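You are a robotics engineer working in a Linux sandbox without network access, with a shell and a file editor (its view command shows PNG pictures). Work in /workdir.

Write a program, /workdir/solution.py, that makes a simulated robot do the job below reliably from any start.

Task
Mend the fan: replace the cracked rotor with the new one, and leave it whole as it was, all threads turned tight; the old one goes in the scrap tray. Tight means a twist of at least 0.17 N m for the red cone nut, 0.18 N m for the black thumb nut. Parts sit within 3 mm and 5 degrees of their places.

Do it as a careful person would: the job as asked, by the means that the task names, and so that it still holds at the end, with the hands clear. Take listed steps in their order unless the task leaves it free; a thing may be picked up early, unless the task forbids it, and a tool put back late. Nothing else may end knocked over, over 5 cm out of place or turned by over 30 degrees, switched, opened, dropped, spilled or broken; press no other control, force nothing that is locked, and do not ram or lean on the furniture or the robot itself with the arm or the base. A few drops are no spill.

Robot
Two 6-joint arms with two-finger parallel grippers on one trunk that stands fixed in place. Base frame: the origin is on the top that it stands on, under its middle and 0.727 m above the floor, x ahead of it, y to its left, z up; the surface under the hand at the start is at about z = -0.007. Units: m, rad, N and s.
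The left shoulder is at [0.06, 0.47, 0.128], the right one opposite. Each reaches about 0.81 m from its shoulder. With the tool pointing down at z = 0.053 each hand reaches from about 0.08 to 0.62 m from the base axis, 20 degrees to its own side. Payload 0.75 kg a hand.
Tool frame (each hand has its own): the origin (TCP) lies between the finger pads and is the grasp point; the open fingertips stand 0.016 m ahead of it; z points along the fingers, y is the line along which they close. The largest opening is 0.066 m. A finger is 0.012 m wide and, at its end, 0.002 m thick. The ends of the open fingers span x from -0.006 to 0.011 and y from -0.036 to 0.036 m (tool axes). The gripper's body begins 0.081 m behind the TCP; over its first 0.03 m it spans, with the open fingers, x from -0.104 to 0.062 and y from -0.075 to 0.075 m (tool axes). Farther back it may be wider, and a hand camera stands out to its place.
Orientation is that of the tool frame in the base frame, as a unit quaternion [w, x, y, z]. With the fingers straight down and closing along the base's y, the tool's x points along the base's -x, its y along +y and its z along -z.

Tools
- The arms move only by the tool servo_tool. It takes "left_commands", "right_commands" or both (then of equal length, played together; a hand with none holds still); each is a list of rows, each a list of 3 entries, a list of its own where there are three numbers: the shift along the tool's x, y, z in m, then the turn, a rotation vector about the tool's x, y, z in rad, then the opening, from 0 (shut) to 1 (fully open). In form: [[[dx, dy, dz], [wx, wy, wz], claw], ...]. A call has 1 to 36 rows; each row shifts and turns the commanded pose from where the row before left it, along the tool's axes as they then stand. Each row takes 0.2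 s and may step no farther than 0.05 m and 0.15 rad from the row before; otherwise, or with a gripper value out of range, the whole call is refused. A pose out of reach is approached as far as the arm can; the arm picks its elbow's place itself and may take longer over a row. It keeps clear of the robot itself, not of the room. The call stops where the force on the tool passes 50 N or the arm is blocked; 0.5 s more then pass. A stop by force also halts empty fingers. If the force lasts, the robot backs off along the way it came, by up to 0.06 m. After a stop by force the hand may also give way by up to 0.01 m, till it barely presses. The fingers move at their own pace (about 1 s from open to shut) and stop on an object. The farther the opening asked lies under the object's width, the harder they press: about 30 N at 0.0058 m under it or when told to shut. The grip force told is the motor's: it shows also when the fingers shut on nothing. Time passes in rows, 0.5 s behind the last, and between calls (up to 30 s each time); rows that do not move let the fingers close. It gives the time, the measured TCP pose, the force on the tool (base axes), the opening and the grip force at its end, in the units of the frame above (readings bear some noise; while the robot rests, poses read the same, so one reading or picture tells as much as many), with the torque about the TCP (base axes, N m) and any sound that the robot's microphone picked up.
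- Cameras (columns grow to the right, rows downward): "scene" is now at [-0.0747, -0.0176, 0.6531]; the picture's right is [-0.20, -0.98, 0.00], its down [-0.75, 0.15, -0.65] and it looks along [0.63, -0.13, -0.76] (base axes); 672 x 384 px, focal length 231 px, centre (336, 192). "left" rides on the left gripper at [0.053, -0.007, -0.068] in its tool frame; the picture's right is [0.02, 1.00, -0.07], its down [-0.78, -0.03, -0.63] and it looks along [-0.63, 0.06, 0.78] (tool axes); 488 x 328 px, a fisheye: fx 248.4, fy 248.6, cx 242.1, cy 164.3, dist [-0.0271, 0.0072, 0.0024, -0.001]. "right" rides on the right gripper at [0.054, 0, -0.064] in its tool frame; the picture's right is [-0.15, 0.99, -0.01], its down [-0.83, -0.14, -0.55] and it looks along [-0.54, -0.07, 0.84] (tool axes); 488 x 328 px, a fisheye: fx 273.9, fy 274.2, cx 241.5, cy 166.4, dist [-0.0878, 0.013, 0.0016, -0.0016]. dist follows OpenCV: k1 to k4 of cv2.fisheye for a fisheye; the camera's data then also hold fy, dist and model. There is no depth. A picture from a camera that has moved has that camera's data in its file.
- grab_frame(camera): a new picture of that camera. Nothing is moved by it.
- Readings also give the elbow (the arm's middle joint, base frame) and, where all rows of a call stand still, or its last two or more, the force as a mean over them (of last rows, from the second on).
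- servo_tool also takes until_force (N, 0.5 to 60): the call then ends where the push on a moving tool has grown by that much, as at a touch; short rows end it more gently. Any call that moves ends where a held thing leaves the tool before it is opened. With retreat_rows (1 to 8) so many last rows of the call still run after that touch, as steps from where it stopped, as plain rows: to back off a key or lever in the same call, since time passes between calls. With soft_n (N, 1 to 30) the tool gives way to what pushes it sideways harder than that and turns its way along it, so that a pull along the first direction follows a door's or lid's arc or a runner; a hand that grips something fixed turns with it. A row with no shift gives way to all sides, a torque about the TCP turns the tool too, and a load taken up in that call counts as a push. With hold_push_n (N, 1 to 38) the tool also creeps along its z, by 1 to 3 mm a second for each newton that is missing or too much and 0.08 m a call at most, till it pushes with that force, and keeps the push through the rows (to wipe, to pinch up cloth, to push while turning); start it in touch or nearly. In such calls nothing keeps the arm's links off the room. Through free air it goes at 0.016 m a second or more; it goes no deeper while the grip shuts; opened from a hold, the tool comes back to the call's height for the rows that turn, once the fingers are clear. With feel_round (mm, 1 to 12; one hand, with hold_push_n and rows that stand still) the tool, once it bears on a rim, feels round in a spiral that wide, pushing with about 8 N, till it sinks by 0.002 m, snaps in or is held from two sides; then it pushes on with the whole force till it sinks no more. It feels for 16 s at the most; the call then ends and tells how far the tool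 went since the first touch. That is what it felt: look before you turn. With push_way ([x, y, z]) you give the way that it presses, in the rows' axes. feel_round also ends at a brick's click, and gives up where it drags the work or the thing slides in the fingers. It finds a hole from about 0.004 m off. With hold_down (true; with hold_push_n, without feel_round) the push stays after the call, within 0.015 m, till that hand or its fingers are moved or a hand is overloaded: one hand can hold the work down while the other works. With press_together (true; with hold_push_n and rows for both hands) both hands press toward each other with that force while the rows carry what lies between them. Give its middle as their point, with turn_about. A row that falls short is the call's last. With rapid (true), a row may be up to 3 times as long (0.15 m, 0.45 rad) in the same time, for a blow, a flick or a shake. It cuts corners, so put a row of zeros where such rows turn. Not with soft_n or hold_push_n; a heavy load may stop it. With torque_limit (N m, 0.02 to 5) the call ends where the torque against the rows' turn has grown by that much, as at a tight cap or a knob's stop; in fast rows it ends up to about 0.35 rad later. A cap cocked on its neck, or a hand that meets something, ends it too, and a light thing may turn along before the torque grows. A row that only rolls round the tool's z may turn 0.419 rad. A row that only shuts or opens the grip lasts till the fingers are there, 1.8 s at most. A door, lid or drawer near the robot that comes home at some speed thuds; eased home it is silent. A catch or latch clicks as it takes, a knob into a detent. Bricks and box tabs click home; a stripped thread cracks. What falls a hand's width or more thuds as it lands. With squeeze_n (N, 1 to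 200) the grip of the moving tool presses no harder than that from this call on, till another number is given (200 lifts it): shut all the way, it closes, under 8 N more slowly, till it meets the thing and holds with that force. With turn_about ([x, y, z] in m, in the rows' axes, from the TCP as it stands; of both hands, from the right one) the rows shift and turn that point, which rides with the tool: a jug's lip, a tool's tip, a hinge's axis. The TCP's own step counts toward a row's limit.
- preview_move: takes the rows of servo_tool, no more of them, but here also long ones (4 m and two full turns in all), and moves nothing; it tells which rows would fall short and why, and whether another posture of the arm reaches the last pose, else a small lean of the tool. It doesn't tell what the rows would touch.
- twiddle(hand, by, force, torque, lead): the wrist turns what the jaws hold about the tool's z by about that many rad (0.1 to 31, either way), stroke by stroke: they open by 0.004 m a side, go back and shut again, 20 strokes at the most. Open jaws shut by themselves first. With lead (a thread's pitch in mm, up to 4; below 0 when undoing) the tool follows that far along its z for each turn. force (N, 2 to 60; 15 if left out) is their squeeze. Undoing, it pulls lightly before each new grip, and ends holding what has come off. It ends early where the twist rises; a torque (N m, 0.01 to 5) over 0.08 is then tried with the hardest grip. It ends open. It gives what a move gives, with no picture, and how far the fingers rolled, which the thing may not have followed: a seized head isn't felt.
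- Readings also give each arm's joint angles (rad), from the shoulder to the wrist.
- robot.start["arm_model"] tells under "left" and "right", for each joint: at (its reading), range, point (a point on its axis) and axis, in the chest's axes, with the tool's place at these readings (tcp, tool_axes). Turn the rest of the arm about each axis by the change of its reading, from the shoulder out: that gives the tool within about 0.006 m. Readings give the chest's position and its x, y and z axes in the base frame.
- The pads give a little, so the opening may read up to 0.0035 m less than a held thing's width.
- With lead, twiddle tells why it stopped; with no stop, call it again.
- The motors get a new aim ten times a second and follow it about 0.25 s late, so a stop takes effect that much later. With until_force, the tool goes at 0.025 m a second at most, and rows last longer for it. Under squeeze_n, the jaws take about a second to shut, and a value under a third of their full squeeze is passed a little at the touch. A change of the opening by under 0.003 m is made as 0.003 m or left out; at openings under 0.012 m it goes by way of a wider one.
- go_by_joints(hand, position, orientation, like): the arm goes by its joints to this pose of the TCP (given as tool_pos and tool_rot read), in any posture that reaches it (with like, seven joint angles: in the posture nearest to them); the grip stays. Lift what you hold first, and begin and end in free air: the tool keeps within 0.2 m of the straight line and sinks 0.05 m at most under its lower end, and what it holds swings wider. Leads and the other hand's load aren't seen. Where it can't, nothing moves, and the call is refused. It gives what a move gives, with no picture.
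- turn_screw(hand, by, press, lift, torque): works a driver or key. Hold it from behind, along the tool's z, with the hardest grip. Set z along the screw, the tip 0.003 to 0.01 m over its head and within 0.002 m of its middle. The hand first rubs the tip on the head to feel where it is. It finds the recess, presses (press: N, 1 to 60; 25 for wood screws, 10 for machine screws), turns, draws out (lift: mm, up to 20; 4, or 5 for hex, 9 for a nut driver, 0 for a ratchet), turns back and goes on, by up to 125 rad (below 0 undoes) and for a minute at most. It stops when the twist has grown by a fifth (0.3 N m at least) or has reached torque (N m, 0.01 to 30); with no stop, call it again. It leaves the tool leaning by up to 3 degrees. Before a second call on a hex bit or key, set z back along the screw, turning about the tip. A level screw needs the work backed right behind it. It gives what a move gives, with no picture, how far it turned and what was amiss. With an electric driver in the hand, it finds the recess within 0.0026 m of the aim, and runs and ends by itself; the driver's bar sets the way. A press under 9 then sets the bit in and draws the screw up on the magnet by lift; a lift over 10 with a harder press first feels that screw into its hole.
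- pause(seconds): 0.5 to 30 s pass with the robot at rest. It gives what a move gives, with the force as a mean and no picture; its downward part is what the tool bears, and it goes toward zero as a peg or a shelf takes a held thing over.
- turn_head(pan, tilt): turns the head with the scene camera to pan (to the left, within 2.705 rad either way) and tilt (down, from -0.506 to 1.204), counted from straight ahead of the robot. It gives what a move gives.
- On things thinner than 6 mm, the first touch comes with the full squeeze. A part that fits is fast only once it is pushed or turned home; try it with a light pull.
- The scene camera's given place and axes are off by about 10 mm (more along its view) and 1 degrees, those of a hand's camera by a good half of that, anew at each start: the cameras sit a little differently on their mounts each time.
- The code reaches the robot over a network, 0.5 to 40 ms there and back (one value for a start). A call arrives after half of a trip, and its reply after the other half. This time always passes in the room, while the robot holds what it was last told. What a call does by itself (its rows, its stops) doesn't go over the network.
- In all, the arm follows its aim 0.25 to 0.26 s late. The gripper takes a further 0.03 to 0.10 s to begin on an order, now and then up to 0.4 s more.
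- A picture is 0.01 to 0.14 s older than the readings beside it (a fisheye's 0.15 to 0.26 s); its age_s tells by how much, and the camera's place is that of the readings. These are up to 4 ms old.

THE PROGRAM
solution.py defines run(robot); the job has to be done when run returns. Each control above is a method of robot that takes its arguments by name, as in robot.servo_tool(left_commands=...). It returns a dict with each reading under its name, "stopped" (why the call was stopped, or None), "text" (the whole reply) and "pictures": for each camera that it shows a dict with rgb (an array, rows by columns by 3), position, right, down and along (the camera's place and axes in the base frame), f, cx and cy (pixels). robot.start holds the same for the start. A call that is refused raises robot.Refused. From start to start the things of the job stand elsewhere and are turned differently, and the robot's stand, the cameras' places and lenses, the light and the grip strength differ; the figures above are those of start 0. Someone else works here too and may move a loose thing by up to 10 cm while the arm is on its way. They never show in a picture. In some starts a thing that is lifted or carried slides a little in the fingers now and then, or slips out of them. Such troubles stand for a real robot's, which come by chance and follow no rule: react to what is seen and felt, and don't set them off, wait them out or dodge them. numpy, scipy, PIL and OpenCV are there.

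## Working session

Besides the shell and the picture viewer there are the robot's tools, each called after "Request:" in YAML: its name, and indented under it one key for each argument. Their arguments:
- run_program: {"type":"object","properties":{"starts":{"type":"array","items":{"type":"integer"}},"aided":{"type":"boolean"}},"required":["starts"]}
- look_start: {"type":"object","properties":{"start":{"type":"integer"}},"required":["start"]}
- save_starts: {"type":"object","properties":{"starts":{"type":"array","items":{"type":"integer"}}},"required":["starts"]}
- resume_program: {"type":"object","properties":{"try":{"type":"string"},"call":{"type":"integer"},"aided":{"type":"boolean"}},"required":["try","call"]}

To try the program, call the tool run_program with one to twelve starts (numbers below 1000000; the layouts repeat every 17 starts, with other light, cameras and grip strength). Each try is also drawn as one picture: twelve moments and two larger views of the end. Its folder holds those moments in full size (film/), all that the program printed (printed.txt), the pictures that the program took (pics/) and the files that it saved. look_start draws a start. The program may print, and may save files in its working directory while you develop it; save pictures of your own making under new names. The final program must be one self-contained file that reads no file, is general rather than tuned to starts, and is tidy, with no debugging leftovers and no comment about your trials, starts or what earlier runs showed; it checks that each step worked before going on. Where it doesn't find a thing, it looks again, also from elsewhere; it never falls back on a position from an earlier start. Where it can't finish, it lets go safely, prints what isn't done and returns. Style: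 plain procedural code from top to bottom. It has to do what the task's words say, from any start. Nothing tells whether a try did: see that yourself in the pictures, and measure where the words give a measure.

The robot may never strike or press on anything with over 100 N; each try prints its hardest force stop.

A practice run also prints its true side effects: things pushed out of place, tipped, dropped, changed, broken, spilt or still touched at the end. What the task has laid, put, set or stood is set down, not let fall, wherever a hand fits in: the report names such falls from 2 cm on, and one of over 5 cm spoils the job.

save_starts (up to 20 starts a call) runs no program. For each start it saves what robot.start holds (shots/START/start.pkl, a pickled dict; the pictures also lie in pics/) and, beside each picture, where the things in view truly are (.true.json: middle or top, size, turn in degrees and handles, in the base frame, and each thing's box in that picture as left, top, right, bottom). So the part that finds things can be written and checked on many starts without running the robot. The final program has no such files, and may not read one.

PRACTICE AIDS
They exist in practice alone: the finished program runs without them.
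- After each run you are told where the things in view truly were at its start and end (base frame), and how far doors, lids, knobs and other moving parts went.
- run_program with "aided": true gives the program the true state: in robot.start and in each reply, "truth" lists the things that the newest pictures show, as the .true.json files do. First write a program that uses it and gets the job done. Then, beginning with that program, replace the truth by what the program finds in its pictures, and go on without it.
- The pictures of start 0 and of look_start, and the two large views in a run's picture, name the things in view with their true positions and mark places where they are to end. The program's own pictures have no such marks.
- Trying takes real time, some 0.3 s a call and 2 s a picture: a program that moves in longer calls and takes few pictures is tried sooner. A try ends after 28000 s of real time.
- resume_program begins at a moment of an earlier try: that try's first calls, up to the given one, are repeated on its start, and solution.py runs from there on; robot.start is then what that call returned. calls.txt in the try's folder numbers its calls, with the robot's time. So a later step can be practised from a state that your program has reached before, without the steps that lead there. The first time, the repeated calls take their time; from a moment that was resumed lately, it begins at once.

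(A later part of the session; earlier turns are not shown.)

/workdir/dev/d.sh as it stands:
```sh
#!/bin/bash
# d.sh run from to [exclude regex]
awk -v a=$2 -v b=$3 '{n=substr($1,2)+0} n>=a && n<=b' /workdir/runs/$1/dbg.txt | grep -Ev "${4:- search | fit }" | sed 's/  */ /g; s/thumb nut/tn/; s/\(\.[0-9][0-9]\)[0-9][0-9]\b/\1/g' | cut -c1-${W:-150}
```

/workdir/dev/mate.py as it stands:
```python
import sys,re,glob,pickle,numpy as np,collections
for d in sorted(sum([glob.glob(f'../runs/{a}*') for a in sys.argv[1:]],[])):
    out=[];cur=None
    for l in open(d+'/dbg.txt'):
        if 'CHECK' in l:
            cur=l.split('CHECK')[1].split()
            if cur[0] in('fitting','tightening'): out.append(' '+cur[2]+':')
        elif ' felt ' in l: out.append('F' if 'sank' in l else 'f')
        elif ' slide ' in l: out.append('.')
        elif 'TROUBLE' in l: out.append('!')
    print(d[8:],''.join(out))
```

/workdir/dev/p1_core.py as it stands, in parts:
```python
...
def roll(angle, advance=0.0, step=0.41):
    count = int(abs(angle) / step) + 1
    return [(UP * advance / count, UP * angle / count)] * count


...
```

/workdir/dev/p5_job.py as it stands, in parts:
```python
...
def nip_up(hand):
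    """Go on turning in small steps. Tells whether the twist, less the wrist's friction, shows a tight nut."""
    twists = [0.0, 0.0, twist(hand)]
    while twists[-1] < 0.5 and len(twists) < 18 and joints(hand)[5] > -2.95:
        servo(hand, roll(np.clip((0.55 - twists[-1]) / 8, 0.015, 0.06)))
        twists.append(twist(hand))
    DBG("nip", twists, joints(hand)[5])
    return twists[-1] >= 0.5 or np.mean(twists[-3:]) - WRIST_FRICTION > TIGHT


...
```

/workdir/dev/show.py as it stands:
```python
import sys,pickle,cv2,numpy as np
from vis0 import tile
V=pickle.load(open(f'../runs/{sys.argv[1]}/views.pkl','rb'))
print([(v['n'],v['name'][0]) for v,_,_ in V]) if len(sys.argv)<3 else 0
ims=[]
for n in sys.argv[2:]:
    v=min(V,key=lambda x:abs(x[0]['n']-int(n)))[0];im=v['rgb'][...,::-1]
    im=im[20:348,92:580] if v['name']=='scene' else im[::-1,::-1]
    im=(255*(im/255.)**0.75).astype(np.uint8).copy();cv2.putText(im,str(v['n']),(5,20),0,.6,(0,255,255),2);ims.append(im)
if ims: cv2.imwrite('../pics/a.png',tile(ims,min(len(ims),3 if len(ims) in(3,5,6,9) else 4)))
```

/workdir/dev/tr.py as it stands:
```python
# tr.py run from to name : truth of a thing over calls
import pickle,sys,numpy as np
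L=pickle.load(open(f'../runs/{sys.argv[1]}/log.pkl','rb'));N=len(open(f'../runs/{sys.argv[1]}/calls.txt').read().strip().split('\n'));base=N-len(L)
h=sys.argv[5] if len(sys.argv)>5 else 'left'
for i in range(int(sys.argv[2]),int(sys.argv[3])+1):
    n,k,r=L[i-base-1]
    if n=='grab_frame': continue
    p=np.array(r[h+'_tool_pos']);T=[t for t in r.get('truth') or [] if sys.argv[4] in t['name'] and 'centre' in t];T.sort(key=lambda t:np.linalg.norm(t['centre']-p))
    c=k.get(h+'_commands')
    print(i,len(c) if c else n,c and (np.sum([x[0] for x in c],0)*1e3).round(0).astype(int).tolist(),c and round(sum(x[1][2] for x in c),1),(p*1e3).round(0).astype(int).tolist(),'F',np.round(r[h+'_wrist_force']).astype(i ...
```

```bash
cd /workdir/dev && cat > slides.py <<'E'
import sys,glob,pickle,numpy as np
from scipy.spatial.transform import Rotation as R
tot=0
for d in sorted(sum([glob.glob(f'../runs/{a}*') for a in sys.argv[1:]],[])):
    try: L=pickle.load(open(d+'/log.pkl','rb'))
    except Exception as e: continue
    N=len(open(d+'/calls.txt').read().strip().split('\n'));base=N-len(L)
    for h in('left','right'):
        prev=None
        for i,(n,k,r) in enumerate(L):
            if n=='grab_frame' or not r.get('truth'): continue
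            if r['stopped'] and 'left the tool' in r['stopped'] and h+'_commands' in k: print(d[8:],i+base+1,h,'SLIP',prev and prev[0])
            if r[h+'_grip_force']<5 or r[h+'_gripper_width']<0.01: prev=None;continue
            p=np.array(r[h+'_tool_pos']);Rm=R.from_quat(np.roll(r[h+'_tool_rot'],-1)).as_matrix()
            T=[t for t in r['truth'] if 'centre' in t and any(w in t['name'] for w in('nut','rotor','guard'))]
            w=r[h+'_gripper_width']
            T=[t for t in T if (('rotor' in t['name'])==(w>0.036))]
            T.sort(key=lambda t:np.linalg.norm(t['centre']-p))
            if not T or np.linalg.norm(T[0]['centre']-p)>0.045: continue
            t=T[0];cur=(t['name'],(t['centre']-p)@Rm*1e3,t['tilt'],p)
            if prev and prev[0]==cur[0] and np.linalg.norm(prev[3]-p)>0.012 and (np.linalg.norm(cur[1]-prev[1])>3.5 or abs(cur[2]-prev[2])>3): print(d[8:],i+base+1,h,cur[0],(cur[1]-prev[1]).round(0),prev[2],cur[2],'move',((p-prev[3])*1e3).round(0))
            prev=cur
E
python3 slides.py 014 015 016 017 018 020 | cut -c1-140
```

```text
015_start3 55 left wire guard [2. 4. 1.] 1 0 move [-44. -45.  -0.]
016_start0 79 left wire guard [-2. -9. -1.] 1 2 move [  -5. -139.   -4.]
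016_start0 130 left black thumb nut [14.  8.  1.] 0 1 move [  8. 233.   7.]
016_start0 184 left black thumb nut [11.  7.  1.] 0 1 move [-179.  226.    8.]
016_start0 210 left wire guard [-4. -2.  2.] 0 1 move [ 72. 268.   6.]
016_start0 274 left red cone nut [10.  7.  2.] 0 1 move [-90. 316.  10.]
016_start0 285 left red cone nut [-0. -1. -1.] 9 0 move [  1.  -2. -19.]
016_start0 501 left wire guard [ 4.  2. -2.] 1 0 move [ -69. -263.    6.]
016_start0 712 left wire guard [-1. -8. -0.] 1 3 move [  2. 128.   4.]
016_start0 332 right new rotor [0. 2. 7.] 1 2 move [ 84. 315.  -3.]
016_start3 56 left wire guard [2. 4. 2.] 1 1 move [-43. -44.  -3.]
016_start3 109 left black thumb nut [ 7. -1. -0.] 0 1 move [ 77. 240.   5.]
016_start3 179 left black thumb nut [ 4. -0. -0.] 0 2 move [-122.  229.    7.]
016_start3 204 left wire guard [-2. -3. -1.] 1 1 move [ 99. 359.   1.]
016_start3 276 left red cone nut [ 6.  0. -0.] 1 1 move [ 28. 202.   5.]
017_start1 79 left wire guard [-9. -2.  1.] 1 1 move [-104.  -70.   -4.]
017_start1 138 left black thumb nut [ -5. -16.  -1.] 1 0 move [ 48. 240.  -3.]
017_start1 193 left black thumb nut [ -3. -13.  -1.] 0 0 move [-146.  221.   -1.]
017_start1 216 left wire guard [ 4.  3. -0.] 0 0 move [ 90. 292.  -1.]
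017_start1 273 left red cone nut [ -2. -11.  -1.] 0 0 move [-36. 386.  -0.]
017_start1 303 right cracked rotor [-1.  3.  0.] 0 0 move [  94. -308.    0.]
017_start2 60 left wire guard [-4.  0.  0.] 1 1 move [ -9. -26.  -7.]
017_start2 122 left black thumb nut [-6. 15.  0.] 1 0 move [  9. 235.  -7.]
017_start2 189 left black thumb nut [-6. 13.  0.] 0 4 move [-195.  214.   -1.]
017_start2 262 left red cone nut [-5. 15.  3.] 1 1 move [-82. 343.  -5.]
017_start2 263 left red cone nut [ 1. -3.  1.] 1 2 move [   1.    4. -100.]
017_start2 349 left red cone nut [-0.  4. -0.] 0 0 move [ -3.  -3. 129.]
017_start2 350 left red cone nut [-1. -4. -0.] 0 1 move [  83. -340.   -3.]
017_start2 437 left black thumb nut [-0.  4.  0.] 0 0 move [ -3.  -2. 128.]
017_start2 438 left black thumb nut [ 1. -6. -0.] 0 0 move [ 193. -209.    2.]
017_start2 500 left black thumb nut [-1.  3.  1.] 0 2 move [ -4.  -1. 128.]
017_start2 289 right cracked rotor [ 3. -5. -4.] 0 1 move [  63. -345.   -7.]
017_start2 313 right new rotor [-0. -4.  0.] 0 0 move [ -3.  -0. 118.]
017_start2 314 right new rotor [-0.  5.  2.] 0 0 move [115. 183.   0.]
017_start4 139 left black thumb nut [-3. -5. -0.] 0 0 move [-38. 232.   1.]
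017_start4 200 left black thumb nut [-1. -5. -0.] 0 0 move [-184.  160.    2.]
017_start4 272 left red cone nut [-1. -5. -0.] 1 0 move [-140.  256.   -2.]
017_start5 59 left wire guard [-1.  8. -0.] 2 0 move [-53. -13.  -9.]
017_start5 123 left black thumb nut [11. 16.  0.] 1 0 move [  8. 238.  -5.]
017_start5 186 left black thumb nut [ 7. 13.  0.] 1 0 move [-134.  158.   -3.]
017_start5 206 left wire guard [-4. -3.  4.] 1 0 move [ 77. 294.   1.]
017_start5 258 left red cone nut [ 9. 15.  1.] 0 0 move [-89. 251.   2.]
017_start5 414 left wire guard [ 5.  3. -2.] 1 1 move [ -76. -288.    7.]
017_start5 609 left wire guard [ 1. -7.  1.] 1 1 move [53. -2. -7.]
017_start5 289 right cracked rotor [-3.  2.  1.] 0 0 move [ 103. -365.    0.]
017_start6 654 left wire guard [ 2. -0.  0.] 1 10 move [ 54. -26.   2.]
017_start6 674 left wire guard [1. 0. 0.] 0 11 move [-10. -17.  10.]
017_start6 694 left wire guard [ 1.  0. -1.] 1 12 move [-11. -19.  11.]
017_start6 321 right cracked rotor [ 2. -3.  1.] 0 0 move [  96. -364.    0.]
018_start10 81 left wire guard [-6.  1.  0.] 0 0 move [-15.  -6.   1.]
018_start10 82 left SLIP wire guard
018_start10 162 left SLIP wire guard
018_start11 63 left SLIP wire guard
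018_start11 78 left wire guard [5. 2. 2.] 0 0 move [  6. -19.   2.]
018_start11 79 left SLIP wire guard
018_start11 95 left wire guard [6. 2. 2.] 0 0 move [  8. -17.   2.]
018_start11 96 left SLIP wire guard
018_start14 81 left wire guard [4. 0. 1.] 0 0 move [ -6. -21.   1.]
018_start14 82 left wire guard [4. 0. 0.] 0 0 move [ -8. -22.   0.]
018_start14 83 left wire guard [5. 0. 0.] 0 0 move [ -8. -20.   0.]
018_start14 84 left SLIP wire guard
018_start14 100 left wire guard [ 5. -0.  1.] 0 0 move [ -3. -12.   1.]
018_start14 130 left SLIP wire guard
018_start14 146 left wire guard [-17.   0.   3.] 0 0 move [ 6. 24.  3.]
018_start14 147 left SLIP wire guard
018_start14 162 left SLIP wire guard
018_start15 80 left SLIP wire guard
018_start15 95 left SLIP wire guard
018_start15 111 left SLIP wire guard
018_start6 85 left SLIP wire guard
018_start6 101 left SLIP wire guard
018_start6 117 left SLIP wire guard
018_start7 60 left SLIP wire guard
018_start7 78 left SLIP wire guard
018_start7 93 left SLIP wire guard
018_start8 58 right new rotor [ 1. -0.  0.] 10 1 move [-83.  -8.  -0.]
020_start10 165 left black thumb nut [-3. -9.  0.] 0 0 move [ 33. 224.   0.]
020_start10 224 left black thumb nut [-2. -8. -0.] 0 3 move [-144.  220.   -2.]
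020_start10 302 left red cone nut [-1. -7. -0.] 1 0 move [-45. 344.  -3.]
020_start10 444 left wire guard [-3. -1.  7.] 0 0 move [-100. -252.   10.]
020_start10 450 left SLIP wire guard
020_start10 58 right new rotor [-1. -1.  7.] 0 0 move [  0.   1. 106.]
020_start10 59 right SLIP new rotor
020_start11 114 left black thumb nut [15. 22.  0.] 1 0 move [-17. 198.  -5.]
020_start11 168 left black thumb nut [10. 18.  0.] 1 0 move [-205.  195.   -0.]
020_start11 189 left wire guard [-5. -6.  1.] 0 0 move [ 57. 263.  -1.]
020_start11 246 left red cone nut [ 7. 15.  0.] 1 0 move [-77. 353.   1.]
020_start11 324 left red cone nut [ 4.  8. -0.] 0 0 move [  76. -350.   -0.]
020_start11 419 left wire guard [ 6.  4. -0.] 0 0 move [ -60. -259.   12.]
020_start11 532 left black thumb nut [1. 4. 1.] 0 0 move [  17. -194.    1.]
020_start11 297 right new rotor [-5.  0.  1.] 0 0 move [ 92. 183.  -5.]
020_start12 139 left black thumb nut [16. 23.  1.] 1 0 move [ 14. 233.  -1.]
020_start12 199 left black thumb nut [10. 20.  0.] 1 0 move [-161.  204.   -0.]
020_start12 220 left wire guard [-8. -5.  2.] 0 0 move [ 79. 311.   0.]
020_start12 282 left red cone nut [10. 20.  2.] 0 0 move [-98. 332.  -2.]
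020_start12 355 left red cone nut [ 4.  4. -1.] 6 6 move [ 102. -326.   -4.]
020_start12 423 left wire guard [ 8.  4. -2.] 0 0 move [ -74. -305.    6.]
020_start12 305 right cracked rotor [-3.  4. -0.] 0 0 move [ 124. -349.   -0.]
020_start13 140 left black thumb nut [ 8. 16.  2.] 1 0 move [  9. 224.   1.]
020_start13 194 left black thumb nut [ 4. 13.  1.] 1 0 move [-201.  214.    2.]
020_start13 215 left wire guard [-4. -2.  2.] 0 0 move [ 44. 310.   3.]
020_start13 267 left red cone nut [ 8. 16.  1.] 1 0 move [-164.  230.    2.]
020_start13 408 left wire guard [ 4.  3. -2.] 0 0 move [ -43. -307.    5.]
020_start13 313 right new rotor [-2.  3.  2.] 0 0 move [ 69. 196.   5.]
020_start14 146 left black thumb nut [10.  4.  2.] 1 0 move [ 23. 245.  -1.]
020_start14 208 left black thumb nut [8. 4. 1.] 0 0 move [-180.  227.    3.]
020_start14 228 left wire guard [-4. -3.  3.] 1 0 move [ 58. 335.   1.]
020_start14 286 left red cone nut [7. 7. 2.] 0 1 move [119. 177.  -3.]
020_start15 140 left black thumb nut [-11.  16.  -2.] 1 0 move [ 25. 245.  -5.]
020_start15 141 left black thumb nut [ 1. -4. -0.] 0 0 move [   4.    4. -107.]
020_start15 193 left black thumb nut [-9. 14. -3.] 0 0 move [-184.  216.   -5.]
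020_start15 194 left black thumb nut [ 1. -5.  0.] 0 1 move [   3.    4. -104.]
020_start15 272 left red cone nut [-11.  17.  -3.] 1 0 move [-153.  224.   -4.]
020_start15 273 left red cone nut [ 1. -6.  0.] 0 0 move [   7.    2. -117.]
020_start15 339 left red cone nut [-1.  7. -1.] 0 0 move [ -6.  -2. 146.]
020_start15 340 left red cone nut [-0. -9.  3.] 0 1 move [ 147. -226.    0.]
020_start15 414 left wire guard [-2.  4.  0.] 0 0 move [ -2.  -3. 112.]
020_start15 440 left black thumb nut [-2.  6.  0.] 0 0 move [ -4.  -4. 136.]
020_start15 441 left black thumb nut [ -1. -10.   2.] 0 1 move [ 184. -215.   -6.]
020_start15 532 left black thumb nut [-1.  6.  1.] 0 0 move [ -6.  -3. 135.]
020_start15 533 left black thumb nut [-1. -5.  1.] 0 1 move [ -28. -236.   -6.]
020_start15 594 left SLIP None
020_start15 623 left SLIP None
020_start16 138 left black thumb nut [ -8. -17.  -1.] 0 0 move [ -9. 209.  -4.]
020_start16 198 left black thumb nut [ -6. -14.   1.] 0 0 move [-201.  207.   -2.]
020_start16 218 left wire guard [ 4.  0. -1.] 0 0 move [ 55. 258.  -2.]
020_start16 275 left red cone nut [ -4. -15.  -1.] 0 0 move [-89. 338.  -2.]
020_start16 414 left wire guard [-4. -1.  1.] 0 0 move [ -60. -254.    7.]
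020_start16 59 right new rotor [-5. -1. -1.] 1 0 move [-189.   -2.    0.]
020_start16 322 right new rotor [-0. -4. -1.] 0 0 move [ -3.  -1. 118.]
020_start16 323 right new rotor [1. 5. 2.] 0 1 move [226. 114.   2.]
020_start18 152 left black thumb nut [ -5. -16.  -1.] 1 0 move [ 38. 251.  -3.]
020_start18 204 left black thumb nut [ -3. -13.  -2.] 1 0 move [-152.  229.   -4.]
020_start18 221 left SLIP wire guard
020_start20 123 left black thumb nut [ 6.  1. -2.] 1 0 move [ 75. 248.  -1.]
020_start20 176 left black thumb nut [ 3.  1. -1.] 1 0 move [-127.  240.   -2.]
020_start20 198 left wire guard [-2. -2.  4.] 0 0 move [103. 336.   1.]
020_start20 251 left red cone nut [ 4.  4. -0.] 1 0 move [138. 163.  -3.]
020_start20 300 right new rotor [-4. -4. -2.] 8 0 move [118. 174.  -1.]
020_start21 140 left black thumb nut [-2. -4.  0.] 1 0 move [-46. 190.  -2.]
020_start21 189 left black thumb nut [-1. -5. -0.] 0 0 move [-240.  176.   -4.]
020_start21 264 left red cone nut [-2. -5. -1.] 0 0 move [-146.  293.    2.]
020_start21 445 left SLIP wire guard
020_start7 122 left black thumb nut [-2.  9. -1.] 0 0 move [ 19. 218.  -2.]
020_start7 184 left black thumb nut [-1.  7. -1.] 1 0 move [-182.  220.   -1.]
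020_start7 262 left red cone nut [-2.  8. -1.] 0 0 move [-74. 344.  -4.]
020_start7 284 right cracked rotor [-7.  3. -1.] 0 0 move [  70. -284.   -1.]
020_start7 308 right new rotor [3. 7. 1.] 8 1 move [143. 176.   3.]
020_start8 141 left black thumb nut [8. 4. 3.] 1 0 move [ 48. 261.   2.]
020_start8 193 left black thumb nut [6. 2. 1.] 0 0 move [-155.  234.    2.]
020_start8 217 left wire guard [-2. -4.  2.] 1 0 move [ 89. 346.   3.]
020_start8 278 left red cone nut [6. 5. 2.] 0 0 move [144. 174.   5.]
020_start8 60 right new rotor [-1.  1.  0.] 10 1 move [-84. -20.  -2.]
020_start8 326 right new rotor [ 2.  1. -0.] 0 22 move [ -0.   0. 134.]
```

```bash
cd /workdir/dev && W=170 ./d.sh 020_start14 314 321 'zzz' | grep -v 'hold\|old rotor'; grep -h "fit tray" ../runs/020*/dbg.txt | awk '{print $NF}' | tr '\n' ' '; python3 mate.py 020; python3 show.py 020_start14 296 314 317 319 321 324
```

```text
[314 576s] fit tray 314 [-0.5 0.1 0.1 0.6 0.6 -0.1] 0.62
[317 580s] search tray 1089 0.3 None
[317 580s] loose tray 317 None None None ([0.358, -0.267, 0.018], 158.0, 0)
[317 580s] search tray 4243 0.42 [ 30.3 130. 0. ]
[317 580s] fit tray 317 [ -1.4 0. -0.1 0.6 0.2 -44.9] 0.54
[317 580s] loose tray 317 None None None ([0.358, -0.267, 0.018], 158.0, 0)
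[319 584s] search tray 729 0.3 None
[319 584s] loose tray 319 None None None ([0.358, -0.267, 0.018], 158.0, 0)
[319 584s] search tray 2703 0.38 None
[319 584s] loose tray 319 None None None ([0.358, -0.267, 0.018], 158.0, 0)
[321 588s] search tray 729 0.3 None
[321 588s] loose tray 321 None None None ([0.358, -0.267, 0.018], 158.0, 0)
[321 588s] search tray 4256 0.45 [164.7 183.7 -9.5]
[321 588s] fit tray 321 [-0.6 3. 0.3 -0.4 0.3 77.9] 0.77
[321 588s] loose tray 321 [519.9 -80.9 -1. ] -9.2 [0.01 0.02] ([0.358, -0.267, 0.018], 158.0, 0)
0.48 0.92 0.85 1.0 0.76 0.98 0.96 1.0 0.75 0.98 0.92 0.86 0.98 1.0 1.0 0.98 0.91 0.98 0.62 0.54 0.77 0.74 0.98 1.0 0.97 0.51 0.96 0.75 0.74 0.56 0.92 0.98 0.88 0.98 0.82 1.0 0.79 0.96 0.78 0.97 0.92 0.97 0.8 0.81 0.79 0.96 020_start10 ! new:...F.f cone:. guard:! guard:! guard:!
020_start11  new:...F.F cone:. guard:.. far:. near:.
020_start12  new:...F.f cone:. guard:... far:.F near:.
020_start13  new:..... cone:. guard:... far:. near:.
020_start14 !!!
020_start15  new:..... cone:. guard:... far:.F near:.f! near:! near:!
020_start16  new:..... cone:. guard:.. far:. near:.
020_start18 !!!
020_start20  new:..... cone:. guard:... far:. near:.
020_start21  new:...F.f cone:. guard:..F.F! guard:! guard:!
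020_start7  new:...F.F cone:.f guard:... far:.! far:.F! far:!
020_start8  new:...f..f!!!
```

View /workdir/pics/a.png

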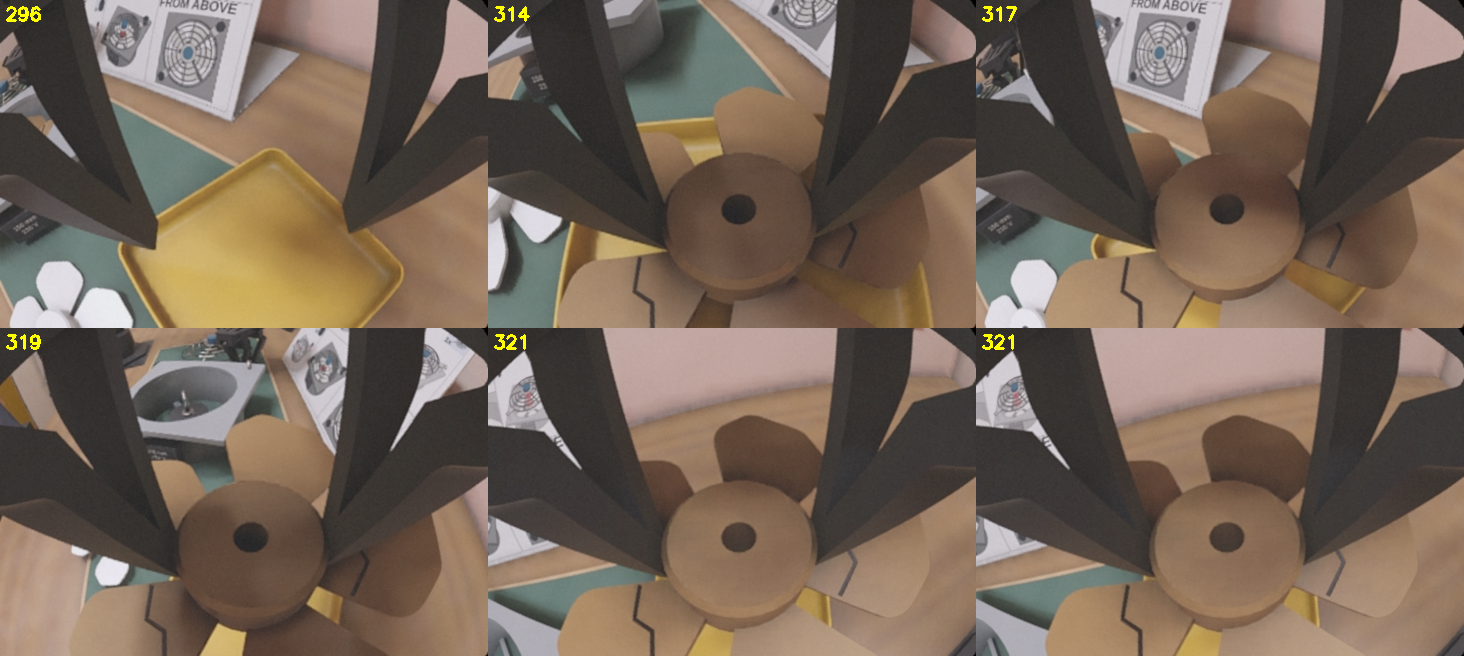

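```bash
cd /workdir/dev && cat > moved.py <<'E'
import sys,glob,pickle,numpy as np
for d in sorted(sum([glob.glob(f'../runs/{a}*') for a in sys.argv[1:]],[])):
    try: L=pickle.load(open(d+'/log.pkl','rb'))
    except Exception as e: continue
    last={}
    for i,e in enumerate(L):
        if len(e)!=3: break
        n,k,r=e
        if 'left_tool_pos' in r: P=[np.array(r[h+'_tool_pos']) for h in('left','right')]
        for t in r.get('truth') or []:
            if 'centre' not in t or 'thumb' in t['name'] or 'cone' in t['name'] or 'guard' in t['name'] or 'cracked' in t['name']: continue
            if sum(u['name']==t['name'] for u in r['truth'])>1: continue
            c=np.array(t['centre']);o=last.get(t['name'])
            if o is not None and np.linalg.norm(c-o[0])>0.008 and min(np.linalg.norm(c-p) for p in P)>0.11 and 'fan' not in t['name']: print(d[8:],o[1],i+1,t['name'],o[0],c,round(min(np.linalg.norm(c-p) for p in P),3))
            last[t['name']]=c,i+1
E
python3 moved.py 014 015 016 017 018 019 020 | cut -c1-140 | head -40
```

```text
019_start15 91 92 new rotor [ 0.24  -0.165  0.024] [ 0.232 -0.169  0.021] 0.219
020_start10 58 59 new rotor [ 0.257 -0.115  0.111] [ 0.272 -0.248  0.012] 0.132
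020_start15 622 623 new rotor [0.3   0.026 0.052] [0.289 0.03  0.052] 0.13
```

```bash
cd /workdir/dev && python3 tr.py 020_start10 442 456 guard | cut -c1-170; echo;  python3 tr.py 020_start21 424 447 guard | cut -c1-170; echo; python3 tr.py 020_start18 219 224 guard | cut -c1-170; python3 tr.py 020_start10 56 61 "new rotor" right | cut -c1-170
```

```text
442 1 [0, 0, 0] 0.0 [404, 286, 41] F [-1, 2, 0] 0.01 w 0.0287 ([0.404, 0.284, 0.019], 16.0, 0) 
443 9 [1, 0, -97] 0.0 [404, 287, 137] F [-3, 2, -3] 0.0 w 0.0284 ([0.403, 0.284, 0.112], 16.0, 0) 
444 14 [-138, -222, -15] 0.8 [304, 35, 148] F [-4, 6, -4] 0.05 w 0.0275 ([0.3, 0.03, 0.115], -32.0, 0) 
446 5 [-1, 2, 6] 0.0 [307, 34, 140] F [0, 1, -2] 0.04 w 0.0275 ([0.304, 0.029, 0.107], -33.0, 1) 
448 5 [1, 1, 7] 0.0 [311, 34, 133] F [4, -8, 3] 0.02 w 0.0275 ([0.308, 0.028, 0.101], -33.0, 2) 
449 3 [0, 0, 0] -0.0 [309, 36, 133] F [-1, 1, -2] 0.05 w 0.0275 ([0.306, 0.03, 0.101], -33.0, 2) 
450 6 [0, 0, 12] -0.0 [317, 38, 128] F [-2, 5, 1] 0.0 w 0.0 ([0.304, 0.029, 0.092], -33.0, 4) stopped in row 5 (left hand): the held thing left 
451 servo_tool None None [317, 38, 128] F [-2, 4, -2] 0.0 w 0.0 ([0.304, 0.029, 0.092], -33.0, 4) 
452 go_by_joints None None [317, 38, 128] F [-3, 3, -2] 0.0 w 0.0 ([0.304, 0.029, 0.092], -33.0, 4) 
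453 1 [0, 0, 0] 0.0 [316, 39, 128] F [-2, 3, -1] 0.01 w 0.0119 ([0.304, 0.029, 0.092], -33.0, 4) 
454 3 [-1, 2, -23] -0.0 [318, 39, 149] F [0, -1, 0] 0.03 w 0.0119 ([0.304, 0.029, 0.092], -33.0, 4) 
455 go_by_joints None None [318, 39, 149] F [-1, 1, -1] 0.04 w 0.0119 ([0.304, 0.029, 0.092], -33.0, 4) 
456 servo_tool None None [318, 39, 149] F [0, 2, 0] 0.0 w 0.0119 ([0.304, 0.029, 0.092], -33.0, 4) 

424 go_by_joints None None [302, 23, 193] F [-1, 0, 0] 0.06 w 0.049 ([0.299, 0.019, 0.094], -29.0, 0) 
425 1 [0, 0, 0] 0.0 [302, 23, 193] F [-1, 1, 0] 0.02 w 0.049 ([0.299, 0.019, 0.094], -29.0, 0) 
426 go_by_joints None None [303, 22, 191] F [4, -6, 2] 0.02 w 0.049 ([0.299, 0.019, 0.094], -29.0, 0) 
427 servo_tool None None [303, 22, 191] F [0, -2, 0] 0.02 w 0.049 ([0.299, 0.019, 0.094], -29.0, 0) 
428 go_by_joints None None [303, 22, 191] F [0, -2, 1] 0.01 w 0.049 ([0.299, 0.019, 0.094], -29.0, 0) 
429 servo_tool None None [303, 22, 191] F [1, -2, 0] 0.06 w 0.049 ([0.299, 0.019, 0.094], -29.0, 0) 
430 go_by_joints None None [303, 22, 191] F [1, -2, 0] 0.03 w 0.049 ([0.299, 0.019, 0.094], -29.0, 0) 
431 8 [8, -1, 41] -0.2 [297, 29, 149] F [-2, 5, -2] 0.01 w 0.049 ([0.299, 0.019, 0.094], -29.0, 0) 
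433 7 [83, 53, -24] -0.1 [299, 126, 174] F [3, -3, 1] 0.05 w 0.049 ([0.299, 0.019, 0.094], -29.0, 0) 
434 servo_tool None None [299, 126, 174] F [2, -4, 0] 0.08 w 0.049 ([0.299, 0.019, 0.094], -29.0, 0) 
435 go_by_joints None None [299, 126, 174] F [2, -3, 0] 0.04 w 0.049 ([0.299, 0.019, 0.094], -29.0, 0) 
436 servo_tool None None [299, 126, 174] F [2, -3, 0] 0.04 w 0.049 ([0.299, 0.019, 0.094], -29.0, 0) 
437 servo_tool None None [299, 126, 174] F [2, -2, 1] 0.01 w 0.049 ([0.299, 0.019, 0.094], -29.0, 0) 
438 servo_tool None None [299, 126, 174] F [3, -3, 0] 0.05 w 0.049 ([0.299, 0.019, 0.094], -29.0, 0) 
439 1 [0, 0, 0] 0.0 [299, 126, 174] F [1, -3, 1] 0.04 w 0.049 ([0.299, 0.019, 0.094], -29.0, 0) 
440 8 [-85, -50, 14] 0.3 [298, 26, 159] F [2, -4, 2] 0.04 w 0.049 ([0.299, 0.019, 0.094], -29.0, 0) 
442 6 [1, 0, 30] -0.0 [296, 29, 127] F [-3, 4, -3] 0.0 w 0.049 ([0.299, 0.019, 0.094], -29.0, 0) 
443 4 [-1, 0, 9] -0.0 [297, 27, 120] F [3, -5, 1] 0.0 w 0.049 ([0.299, 0.019, 0.094], -29.0, 0) 
444 1 [0, 0, 0] 0.0 [298, 27, 120] F [3, -7, 3] 0.01 w 0.0295 ([0.299, 0.018, 0.094], -29.0, 0) 
445 6 [-1, 0, -21] 0.0 [297, 28, 132] F [1, -1, -3] 0.03 w 0.0 ([0.301, 0.01, 0.094], -34.0, 0) stopped in row 3 (left hand): the held thing left 
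446 servo_tool None None [298, 28, 133] F [-1, 2, 0] -0.03 w 0.0 ([0.301, 0.01, 0.094], -34.0, 0) 
447 go_by_joints None None [298, 28, 133] F [0, 2, 0] -0.05 w 0.0 ([0.301, 0.01, 0.094], -34.0, 0) 

219 3 [0, 0, 0] 0.0 [301, 31, 114] F [-3, 5, 0] 0.03 w 0.0488 ([0.297, 0.025, 0.091], 157.0, 0) 
220 1 [0, 0, 0] 0.0 [301, 30, 114] F [-2, 2, 0] 0.04 w 0.03 ([0.296, 0.025, 0.091], 157.0, 0) 
221 6 [0, 0, -20] -0.0 [303, 27, 133] F [1, -4, 2] 0.01 w 0.0 ([0.297, 0.025, 0.091], 158.0, 0) stopped in row 6 (left hand): the held thing left 
222 servo_tool None None [302, 28, 133] F [-2, 3, -1] 0.05 w 0.0 ([0.297, 0.025, 0.091], 158.0, 0) 
223 go_by_joints None None [302, 28, 133] F [-2, 4, -2] 0.03 w 0.0 ([0.297, 0.025, 0.091], 158.0, 0) 
224 1 [0, 0, 0] 0.0 [302, 28, 133] F [0, 0, 0] 0.02 w 0.012 ([0.297, 0.025, 0.091], 158.0, 0) 
56 3 [0, 0, 0] 0.0 [251, -116, 33] F [0, 0, 0] -0.01 w 0.056 ([0.256, -0.116, 0.012], 30.0, 0) 
57 1 [0, 0, 0] 0.0 [252, -116, 33] F [-1, 0, 0] 0.04 w 0.038 ([0.256, -0.116, 0.012], 30.0, 0) 
58 10 [-4, 5, -109] -0.0 [252, -115, 138] F [2, 1, -1] 0.02 w 0.038 ([0.257, -0.115, 0.111], 28.0, 0) 
59 11 [151, -130, -8] 0.0 [264, -279, 140] F [0, 0, 0] -0.02 w 0.0 ([0.272, -0.248, 0.012], 36.0, 0) stopped in row 8 (right hand): the held thing left heard: thud
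60 servo_tool None None [264, -279, 140] F [0, 0, -1] -0.08 w 0.0 ([0.272, -0.248, 0.012], 36.0, 0) 
61 go_by_joints None None [264, -279, 140] F [1, 0, -1] -0.06 w 0.0 ([0.272, -0.248, 0.012], 36.0, 0) 
```

```bash
cd /workdir/dev && for s in 11 12 13 15 16 20 7; do awk '/CHECK fitting the guard/{f=1} /CHECK tightening the far/{f=0} f' ../runs/020_start$s/dbg.txt | grep -E "track|seated|slide|hold" | sed 's/  */ /g; s/\(\.[0-9][0-9]\)[0-9][0-9]\b/\1/g; s/(\[.*//' | cut -c1-130; echo; done | head -75
```

```text
[420 752s] hold guard 1 0.81 [ 0.6 0.1 41.8] was [ 0.4 0. 41.9] [-0.30 -0.27] 
[420 752s] track 420 False [0.58 0.74 0.65 0.5 ] 0.63 38.0 0.53 [ 0.1 0.1 0. 1.7 -0.1] [ 0.1 -0.1 0.3] 
[422 754s] hold guard 1 0.76 [ 0.4 0.1 41.9] was [ 0.6 0.1 41.8] [ 0.04 -0.22] 
[422 754s] track 422 False [0.53 1. 0.94 0.5 ] 0.76 49.0 0.45 [ 0.3 0.3 0. -1.8 -0. ] [ 0.2 -0. -0.2] 
[429 763s] slide 6.5 [-1. 0.7 7. ] F[-2.6, 3.9, -2.4] T-0.06
[430 765s] slide -2.0 [ 0.2 -0.9 -0.3] F[-0.3, -0.7, 3.2] T0.01
[434 768s] track 434 False [0.93 1. 1. 0.86] 0.93 86.0 0.55 [-0.2 0.2 0. 2. -0. ] [-0.2 0.1 0. ] 
[434 768s] seated guard None None None 
[436 770s] track 436 False [0.91 1. 1. 0.9 ] 0.93 90.0 0.5 [ 0. -0.9 -0. -0.2 0. ] [-0.1 -0.4 0. ] 
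[436 770s] seated guard [0.4 0.2 1.2] [-0.19 -0.82] -0.02 

[424 791s] hold guard 1 0.86 [-0. -0.1 43.6] was [-0.3 0. 43.2] [ 0.00 -0.03] 
[424 791s] track 424 False [0.62 0.58 0.83 0.55] 0.64 31.0 0.40 [-0.1 0.6 0. -1.7 -0.1] [ 0.2 -0. 0.2] 
[426 793s] hold guard 1 0.83 [ 0.1 -0.1 43.6] was [-0. -0.1 43.6] [ 0.08 -0.00] 
[426 793s] track 426 False [0.62 0.75 1. 0.46] 0.69 37.0 0.48 [0.2 0.6 0. 0.6 0. ] [-0.1 0.5 0.3] 
[431 800s] slide 10.5 [-0. 1.1 10.7] F[-0.5, 2.6, -2.0] T0.03
[432 802s] slide 4.3 [-0.3 0.8 2. ] F[-0.5, -0.5, -1.2] T0.05
[433 803s] slide -2.0 [ 0.2 -0.7 -0. ] F[3.8, -6.8, 3.8] T0.06
[437 807s] track 437 False [0.89 0.83 1. 0.88] 0.89 70.0 0.34 [ 0. 0.1 -0. -2.6 0.1] [ 0.2 0.1 -0.3] 
[437 807s] seated guard None None None 
[439 809s] track 439 False [0.97 0.91 1. 0.86] 0.92 75.0 0.36 [-0. 0.2 0.1 -0. -0.2] [-0. 0.1 0.4] 
[439 809s] seated guard [ 0.5 -0.5 0.2] [ 0.32 -1.11] 0.03 

[409 727s] hold guard 1 0.74 [-0.2 0.3 43.6] was [-0.2 0. 44.2] [-0.218 -0.31] 
[409 727s] track 409 False [0.62 0.73 0.88 0.54] 0.70 46.0 0.57 [ 0.8 0.6 -0. -2.3 -0.1] [ 0.6 -0.2 0. ] 
[411 729s] hold guard 1 0.79 [-0.4 0.4 43.9] was [-0.2 0.3 43.6] [-0.05 -0.15] 
[411 729s] track 411 False [0.53 0.6 0.93 0.53] 0.64 42.0 0.70 [-0.1 -0.5 -0. 2.8 -0.1] [ 0.3 0. -0.2] 
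[415 734s] slide 10.7 [-0.3 1. 10.4] F[-1.6, 4.5, -4.0] T0.00
[416 735s] slide 4.3 [-0.5 1. 4. ] F[-0.9, 1.7, -2.8] T0.02
[417 737s] slide -2.0 [-0.5 0.6 -0.2] F[-0.5, -0.2, 0.9] T-0.08
[421 741s] track 421 False [0.89 1. 1. 0.89] 0.93 85.0 0.45 [ 0.1 -0.9 -0. 0. -0.1] [-0.1 -0.7 0.7] 
[421 741s] seated guard None None None 
[423 743s] track 423 False [0.93 0.9 1. 0.86] 0.91 86.0 0.6 [-0.1 0. -0. 0.2 0.1] [-0.1 0.1 -0.3] 
[423 743s] seated guard [-1. 0.8 0.2] [ 0.20 -1.16] 0.11 

[416 752s] hold guard 1 0.73 [-0.4 0.1 44.4] was [-1. -0. 44.3] [-0.07 0.14] 
[416 752s] track 416 False [0.54 0.63 0.87 0.69] 0.68 41.0 0.075 [ 0.2 1.6 -0. 2.7 0. ] [-0.1 0.4 -0.1] 
[418 754s] hold guard 1 0.76 [-0.5 0.2 44.7] was [-0.4 0.1 44.4] [-0.18 0.25] 
[418 754s] track 418 False [0.57 1. 1. 0.64] 0.81 49.0 0.12 [-0. -0.2 -0. -1.5 0. ] [ 0.1 -0.5 0. ] 
[423 760s] slide 10.8 [-0.4 0.6 9.6] F[-3.6, 4.9, -4.2] T-0.01
[424 762s] slide 4.4 [ 0.7 -0.6 5.9] F[2.2, -2.8, 0.7] T-0.14
[425 763s] slide -2.0 [ 0.6 -0.5 -0.2] F[3.4, -5.0, -0.2] T0.01
[429 767s] track 429 False [0.93 1. 1. 0.85] 0.93 82.0 0.16 [ 0. 0.3 0. 1.5 -0.1] [0.1 0.2 0.2] 
[429 767s] seated guard [ 0.5 -0.4 -0.2] [ 0.28 -1.00] 0.10 

[415 761s] hold guard 1 0.74 [-0.7 0.1 41.4] was [-0.7 -0. 41.3] [0.04 0.07] 
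[415 761s] track 415 False [0.57 0.81 0.81 0.67] 0.73 44.0 0.65 [ 0.4 -0.3 -0. 0.5 -0. ] [0.2 0. 0. ] 
[417 763s] hold guard 1 0.72 [-0.7 0.3 41.3] was [-0.7 0.1 41.4] [-0.04 0.15] 
[417 763s] track 417 False [0.64 0.79 0.86 0.6 ] 0.73 42.0 0.75 [-0.3 -0.1 0. 2.2 0. ] [-0.5 0. 0.1] 
[420 768s] slide 6.7 [-0.3 1.1 6.4] F[-2.2, 3.4, -3.2] T-0.04
[421 770s] slide -2.0 [-0.4 0.9 0.4] F[-3.0, 4.9, -3.2] T-0.03
[425 774s] track 425 False [0.96 1. 0.93 0.78] 0.91 76.0 0.57 [-0.2 0.3 -0. 0.9 0. ] [ 0.2 -0. -0.2] 
[425 774s] seated guard [0.1 0.6 0.2] [ 0.31 -1.07] 0.04 

[393 723s] hold guard 1 0.72 [ 0.1 0.2 43.8] was [ 0.4 0. 43.5] [-0.226 -0.40] 
[393 723s] track 393 False [0.67 0.76 0.67 0.75] 0.71 50.0 0.35 [ 0.2 0.2 0. 1.2 -0. ] [0.2 0.1 0. ] 
[395 725s] hold guard 1 0.76 [ 0.2 0.4 43.8] was [ 0.1 0.2 43.8] [-0.606 -0.40] 
[395 725s] track 395 False [0.75 0.75 1. 0.38] 0.74 52.0 0.43 [ 0.3 1.4 0. -0.9 0. ] [0.1 0.6 0.2] 
[404 737s] slide 10.4 [-0. 0.6 9.1] F[-2.0, 3.0, -5.5] T-0.08
[405 738s] slide 4.2 [0.3 0.5 3.5] F[-2.3, 3.3, -3.5] T-0.02
[406 740s] slide -2.0 [ 0.4 -0.2 -0.2] F[1.7, -0.5, 0.5] T-0.04
[410 743s] track 410 False [0.87 0.96 1. 0.85] 0.90 88.0 0.39 [-0.2 -0.7 0. 0.7 -0. ] [0.1 0.2 0.1] 
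[410 743s] seated guard [0.5 1.5 0. ] [ 0.04 -0.70] -0.01 

[416 771s] hold guard 1 0.80 [ 0.2 0. 42.5] was [ 0.4 -0. 42.4] [0.22 0.12] 
[416 771s] track 416 False [0.77 0.54 0.91 0.58] 0.69 34.0 0.45 [ 0. 0.1 0. 0.8 -0.1] [-0.2 0.2 0.1] 
[418 774s] hold guard 1 0.77 [ 0.3 0.1 42.6] was [ 0.2 0. 42.5] [0.14 0.16] 
[418 774s] track 418 False [0.79 0.85 1. 0.54] 0.78 39.0 0.45 [ 0. 0.6 -0. 0.7 -0.1] [ 0.2 0.3 -0.2] 
[422 779s] slide 10.1 [-0.1 -0.6 10.4] F[0.7, -2.8, -1.5] T-0.03
[423 781s] slide 4.1 [-0.4 1. 3.9] F[0.1, 0.6, -2.2] T-0.01
[424 782s] slide -2.0 [ 0.2 -0.9 0.2] F[1.6, -2.6, 0.1] T-0.05
[428 786s] track 428 False [0.96 0.77 1. 0.84] 0.89 68.0 0.59 [ 0.1 -0.3 -0. -1.8 -0. ] [ 0. -0.3 -0.1] 
[428 786s] seated guard [ 0.2 -0.4 0.8] [-0.48 -0.41] 0.29 
```

```bash
cd /workdir/dev && grep -h " nip " ../runs/020*/dbg.txt ../runs/017*/dbg.txt | sed 's/0.0, 0.0, //; s/0\.\([0-9]\)/.\1/g; s/,//g' | cut -c1-130
```

```text
[428 809s] nip [-.27 .3 .35 .3 .32 .27 .27 .26 .42 .5] -2.077
[401 726s] nip [-.22 .39 .45 .42 .34 .33 .31 .29 .31 .34 .36 .36 .43 .41 .39 .42] 1.223
[515 907s] nip [-.23 .38 .26 .17 .27 .08 .19 .25 .23 .26 .28 .25 .32 .28 .33 .36] 1.051
[590 1036s] nip [-.27 .25 .29 .33 .26 .3 .32 .36 .29 .33 .34 .32 .34 .31 .33 .25] 1.166
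[609 1051s] nip [-.27 .31 .26 .28 .24 .34 .33 .37 .36 .38 .38 .37 .38 .42 .39 .4] 2.363
[407 766s] nip [-.25 .23 .62] .578
[505 940s] nip [-.19 .23 .27 .33 .36 .38 .39 .41 .41 .51] .553
[572 1066s] nip [-.34 .43 .45 .41 .47 .49 .51] .375
[390 699s] nip [-.3 .3 .28 .31 .3 .77] -1.564
[478 851s] nip [-.3 .4 .44 .43 .46 .45 .5] -1.349
[538 967s] nip [-.25 .33 .38 .39 .37 .44 .41 .48 .5] -1.429
[398 724s] nip [-.25 .27 .35 .31 .33 .24 .38 .36 .46 .42 .48 .46 .49 .45 .51] -2.51
[504 916s] nip [-.26 .39 .31 .38 .41 .36 .41 .41 .36 .34 .32 .3 .27 .23 .27 .21] -2.646
[516 928s] nip [-.32 .3 .34 .41 .45 .48 .44 .52] 2.581
[398 738s] nip [-.25 .38 .73] .833
[480 882s] nip [-.47 .53] .874
[545 994s] nip [-.24 .3 .35 .28 .41 .42 .43 .47 .52] .639
[374 695s] nip [-.22 .28 .27 .26 .29 .27 .29 .62] 2.087
[478 866s] nip [-.17 .3 .3 .37 .41 .43 .38 .43 .38 .43 .31 .15 .32 .29 .37 .35] 2.019
[551 999s] nip [-.2 .27 .31 .38 .35 .32 .34 .39 .35 .4 .41 .42 .38 .4 .24 .4] 1.981
[388 752s] nip [-.24 .51] 2.435
[398 747s] nip [-.2 .36 .38 .38 .4 .42 .39 .38 .34 .3 .34 .35 .37 .32 .36 .41] -.958
[499 908s] nip [-.28 .33 .27 .3 .29 .33 .36 .4 .39 .44 .34 .18 .3 .11 .11 .2] -1.005
[642 1162s] nip [-.34 .3 .31 .38 .34 .38 .35 .39 .39 .38 .39 .37 .39 .24 .28 .09] -1.117
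[662 1181s] nip [-.38 .31 .36 .4 .39 .39 .37 .33 .42 .31 .35 .35 .3 .27 .17 .27] 2.323
[682 1197s] nip [-.31 .35 .33 .4 .41 .44 .48 .38 .4 .41 .4 .39 .37 .36 .27 .26] 2.414
[701 1213s] nip [-.42 .32 .36 .37 .41 .44 .43 .43 .39 .33 .35 .32 .31 .28 .25 .28] 2.318
[720 1228s] nip [-.35 .31 .41 .35 .43 .41 .4 .44 .4 .36 .39 .35 .33 .31 .13 .3] 2.356
[742 1247s] nip [-.3 .38 .37 .34 .36 .4 .41 .39 .34 .33 .32 .3 .28 .31 .26 .27] 2.327
[762 1264s] nip [-.36 .3 .33 .4 .43 .46 .45 .38 .36 .35 .3 .31 .21 .26 .21 .26] 2.29
[781 1279s] nip [-.34 .34 .38 .4 .43 .39 .47 .37 .4 .29 .29 .38 .31 .3 .26 .29] 2.351
[802 1299s] nip [-.4 .3 .37 .44 .42 .4 .4 .33 .33 .34 .32 .3 .24 .25 .22 .32] 2.243
[822 1316s] nip [-.38 .3 .34 .35 .43 .47 .42 .4 .38 .34 .37 .27 .19 .23 .35 .35] 2.274
[392 724s] nip -.22 -.162
[393 725s] nip .22 -.204
[394 726s] nip .24 -.248
[395 726s] nip .38 -.279
[396 727s] nip .42 -.295
[397 728s] nip .45 -.314
[398 728s] nip .51 -.328
[485 894s] nip -.39 -.208
[486 895s] nip .53 -.225
[556 1040s] nip -.33 -.415
[557 1040s] nip .39 -.442
[558 1041s] nip .41 -.461
[559 1042s] nip .47 -.476
[560 1043s] nip .48 -.492
[561 1043s] nip .42 -.506
[562 1044s] nip .45 -.525
[563 1045s] nip .52 -.538
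[419 762s] nip -.21 2.234
[420 763s] nip .31 2.201
[421 764s] nip .59 2.175
[506 932s] nip -.22 2.34
[507 932s] nip .27 2.3
[508 933s] nip .26 2.269
[509 934s] nip .31 2.231
[510 935s] nip .34 2.203
[511 935s] nip .34 2.176
[512 936s] nip .36 2.154
[513 937s] nip .33 2.133
[514 938s] nip .34 2.105
[515 938s] nip .37 2.079
[516 939s] nip .42 2.053
[517 940s] nip .39 2.037
[518 940s] nip .35 2.019
[519 941s] nip .49 1.995
[520 942s] nip .4 1.979
[521 942s] nip .44 1.963
[584 1080s] nip -.24 2.403
[585 1081s] nip .32 2.375
[586 1081s] nip .31 2.342
[587 1082s] nip .39 2.313
[588 1083s] nip .38 2.292
[589 1083s] nip .42 2.274
[590 1084s] nip .39 2.26
[591 1085s] nip .4 2.244
[592 1086s] nip .47 2.222
[593 1086s] nip .45 2.208
[594 1087s] nip .53 2.194
[393 724s] nip -.2 1.751
[394 725s] nip .28 1.721
[395 726s] nip .26 1.686
[396 726s] nip .25 1.646
[397 727s] nip .27 1.611
[398 728s] nip .91 1.597
[507 940s] nip -.33 1.717
[508 941s] nip .39 1.691
[509 942s] nip .42 1.67
[510 942s] nip .42 1.658
[511 943s] nip .46 1.641
[512 944s] nip .43 1.628
[513 945s] nip .48 1.613
[514 946s] nip .53 1.599
[583 1096s] nip -.22 1.553
[584 1096s] nip .32 1.524
[585 1097s] nip .34 1.491
[586 1098s] nip .36 1.466
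[587 1099s] nip .41 1.449
[588 1099s] nip .47 1.433
[589 1100s] nip .45 1.419
[590 1101s] nip .49 1.405
[591 1102s] nip .46 1.391
[592 1102s] nip .51 1.377
[444 820s] nip -.17 2.539
[445 821s] nip .19 2.498
[446 822s] nip .63 2.468
[522 971s] nip -.24 2.524
[523 972s] nip .3 2.492
[524 973s] nip .32 2.459
[525 973s] nip .29 2.435
[526 974s] nip .31 2.4
[527 975s] nip .4 2.372
[528 976s] nip .36 2.347
[529 976s] nip .4 2.332
[530 977s] nip .4 2.313
[531 978s] nip .43 2.295
[532 979s] nip .45 2.281
[533 979s] nip .46 2.262
[534 980s] nip .49 2.246
[535 981s] nip .52 2.236
[601 1119s] nip -.26 2.47
[602 1120s] nip .37 2.438
[603 1121s] nip .38 2.417
[604 1122s] nip .35 2.396
[605 1122s] nip .44 2.368
[606 1123s] nip .47 2.358
[607 1124s] nip .47 2.34
[608 1124s] nip .44 2.332
[609 1125s] nip .41 2.316
[610 1126s] nip .41 2.297
[611 1127s] nip .41 2.283
[612 1127s] nip .37 2.262
[613 1128s] nip .36 2.234
[614 1129s] nip .36 2.217
[615 1130s] nip .37 2.19
[616 1130s] nip .36 2.166
[621 1135s] nip -.27 2.751
[622 1136s] nip .36 2.724
[623 1137s] nip .37 2.697
[624 1138s] nip .37 2.676
[625 1138s] nip .37 2.653
[626 1139s] nip .39 2.635
[627 1140s] nip .37 2.615
[628 1140s] nip .42 2.592
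[629 1141s] nip .42 2.571
[630 1142s] nip .45 2.566
[631 1143s] nip .38 2.541
[632 1143s] nip .4 2.524
[633 1144s] nip .39 2.505
[634 1145s] nip .45 2.489
[635 1146s] nip .3 2.466
[636 1146s] nip .51 2.438
```

```bash
cd /workdir/dev && W=150 ./d.sh 020_start21 385 441 | grep -E "track|seated|slide|hold|felt" | sed 's/(\[.*//' ; python3 show.py 020_start21 404 406 423 432; cp ../pics/a.png ../pics/b.png
```

```text
[392 756s] track 392 False [0.96 0.96 0.91 0.75] 0.94 74.0 0.65 [ 0.5 3.8 -0.1 -20.7 0.1] [-0.1 0.4 -0. ] 
[392 756s] seated cone nut [ 0.2 0.4 -0.8] [0.00 0.00] -0.0 
[405 777s] hold guard 1 0.85 [-0.3 0.2 42.2] was [-0.5 0. 42.2] [-0.04 -0.08] 
[405 777s] track 405 False [0.5 0.73 0.59 0.46] 0.59 38.0 0.64 [ 0.5 0.1 -0. -2.6 0. ] [-0.1 0.1 -0.1] 
[407 779s] hold guard 1 0.77 [-0.3 0.3 42.3] was [-0.3 0.2 42.2] [ 0.13 -0.11] 
[407 779s] track 407 False [0.56 1. 0.94 0.36] 0.74 49.0 0.7 [-0.1 -1.3 -0. 0. -0. ] [-0.4 -0.1 0.1] 
[412 785s] slide 10.1 [ 0.9 -0.4 15. ] F[2.0, -3.6, 4.9] T-0.03
[413 787s] slide 4.1 [ 1.5 -1.9 14.6] F[1.9, -4.0, 7.8] T-0.02
[414 791s] felt [-0. -3.8 8. ] F[1.9, -4.1, 3.9] T0.11 the left tool went since the first touch: [-0.00, -0.00, -0.00] | stopped in row 5 (left hand):
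[415 793s] slide -2.0 [-0.6 -2.6 8. ] F[0.2, -1.4, -0.1] T0.09
[416 801s] felt [ 3.2 -5.2 0.2] F[3.7, -4.7, 5.0] T0.04 the left tool went since the first touch: [0.00, -0.00, -0.00] | stopped in row 5 (left hand):
[420 805s] track 420 False [0.87 0.88 0.92 0.88] 0.88 82.0 0.57 [-0.3 0.7 0. 3.9 -0.1] [-0.1 0.1 0.2] 
[420 805s] seated guard [ 3.2 -6.6 0.1] [-0.09 -0.51] -3.55 
[422 807s] track 422 False [0.85 1. 0.92 0.91] 0.90 89.0 0.56 [-0. 0.7 -0.1 0.1 -0. ] [ 0.4 -0.2 -0.1] 
[422 807s] seated guard None None None 
[432 819s] track 432 False [0.74 0.96 0.92 0.96] 0.89 81.0 0.82 [ 0.1 -0.5 0. -0.8 -0. ] [ 0.3 -0.2 -0.2] 
[437 828s] hold fan [-1. -0.5 2.4] F[1.1, 0.4, -2.1] T-0.02 [ 0.764 0.173 2.281 2.196 0.534 -0.815]
[441 833s] track 441 False [0.76 0.95 0.94 0.83] 0.85 80.0 0.60 [-0.2 0.4 0. 2. 0. ] [-0. 0.1 0. ] 
```

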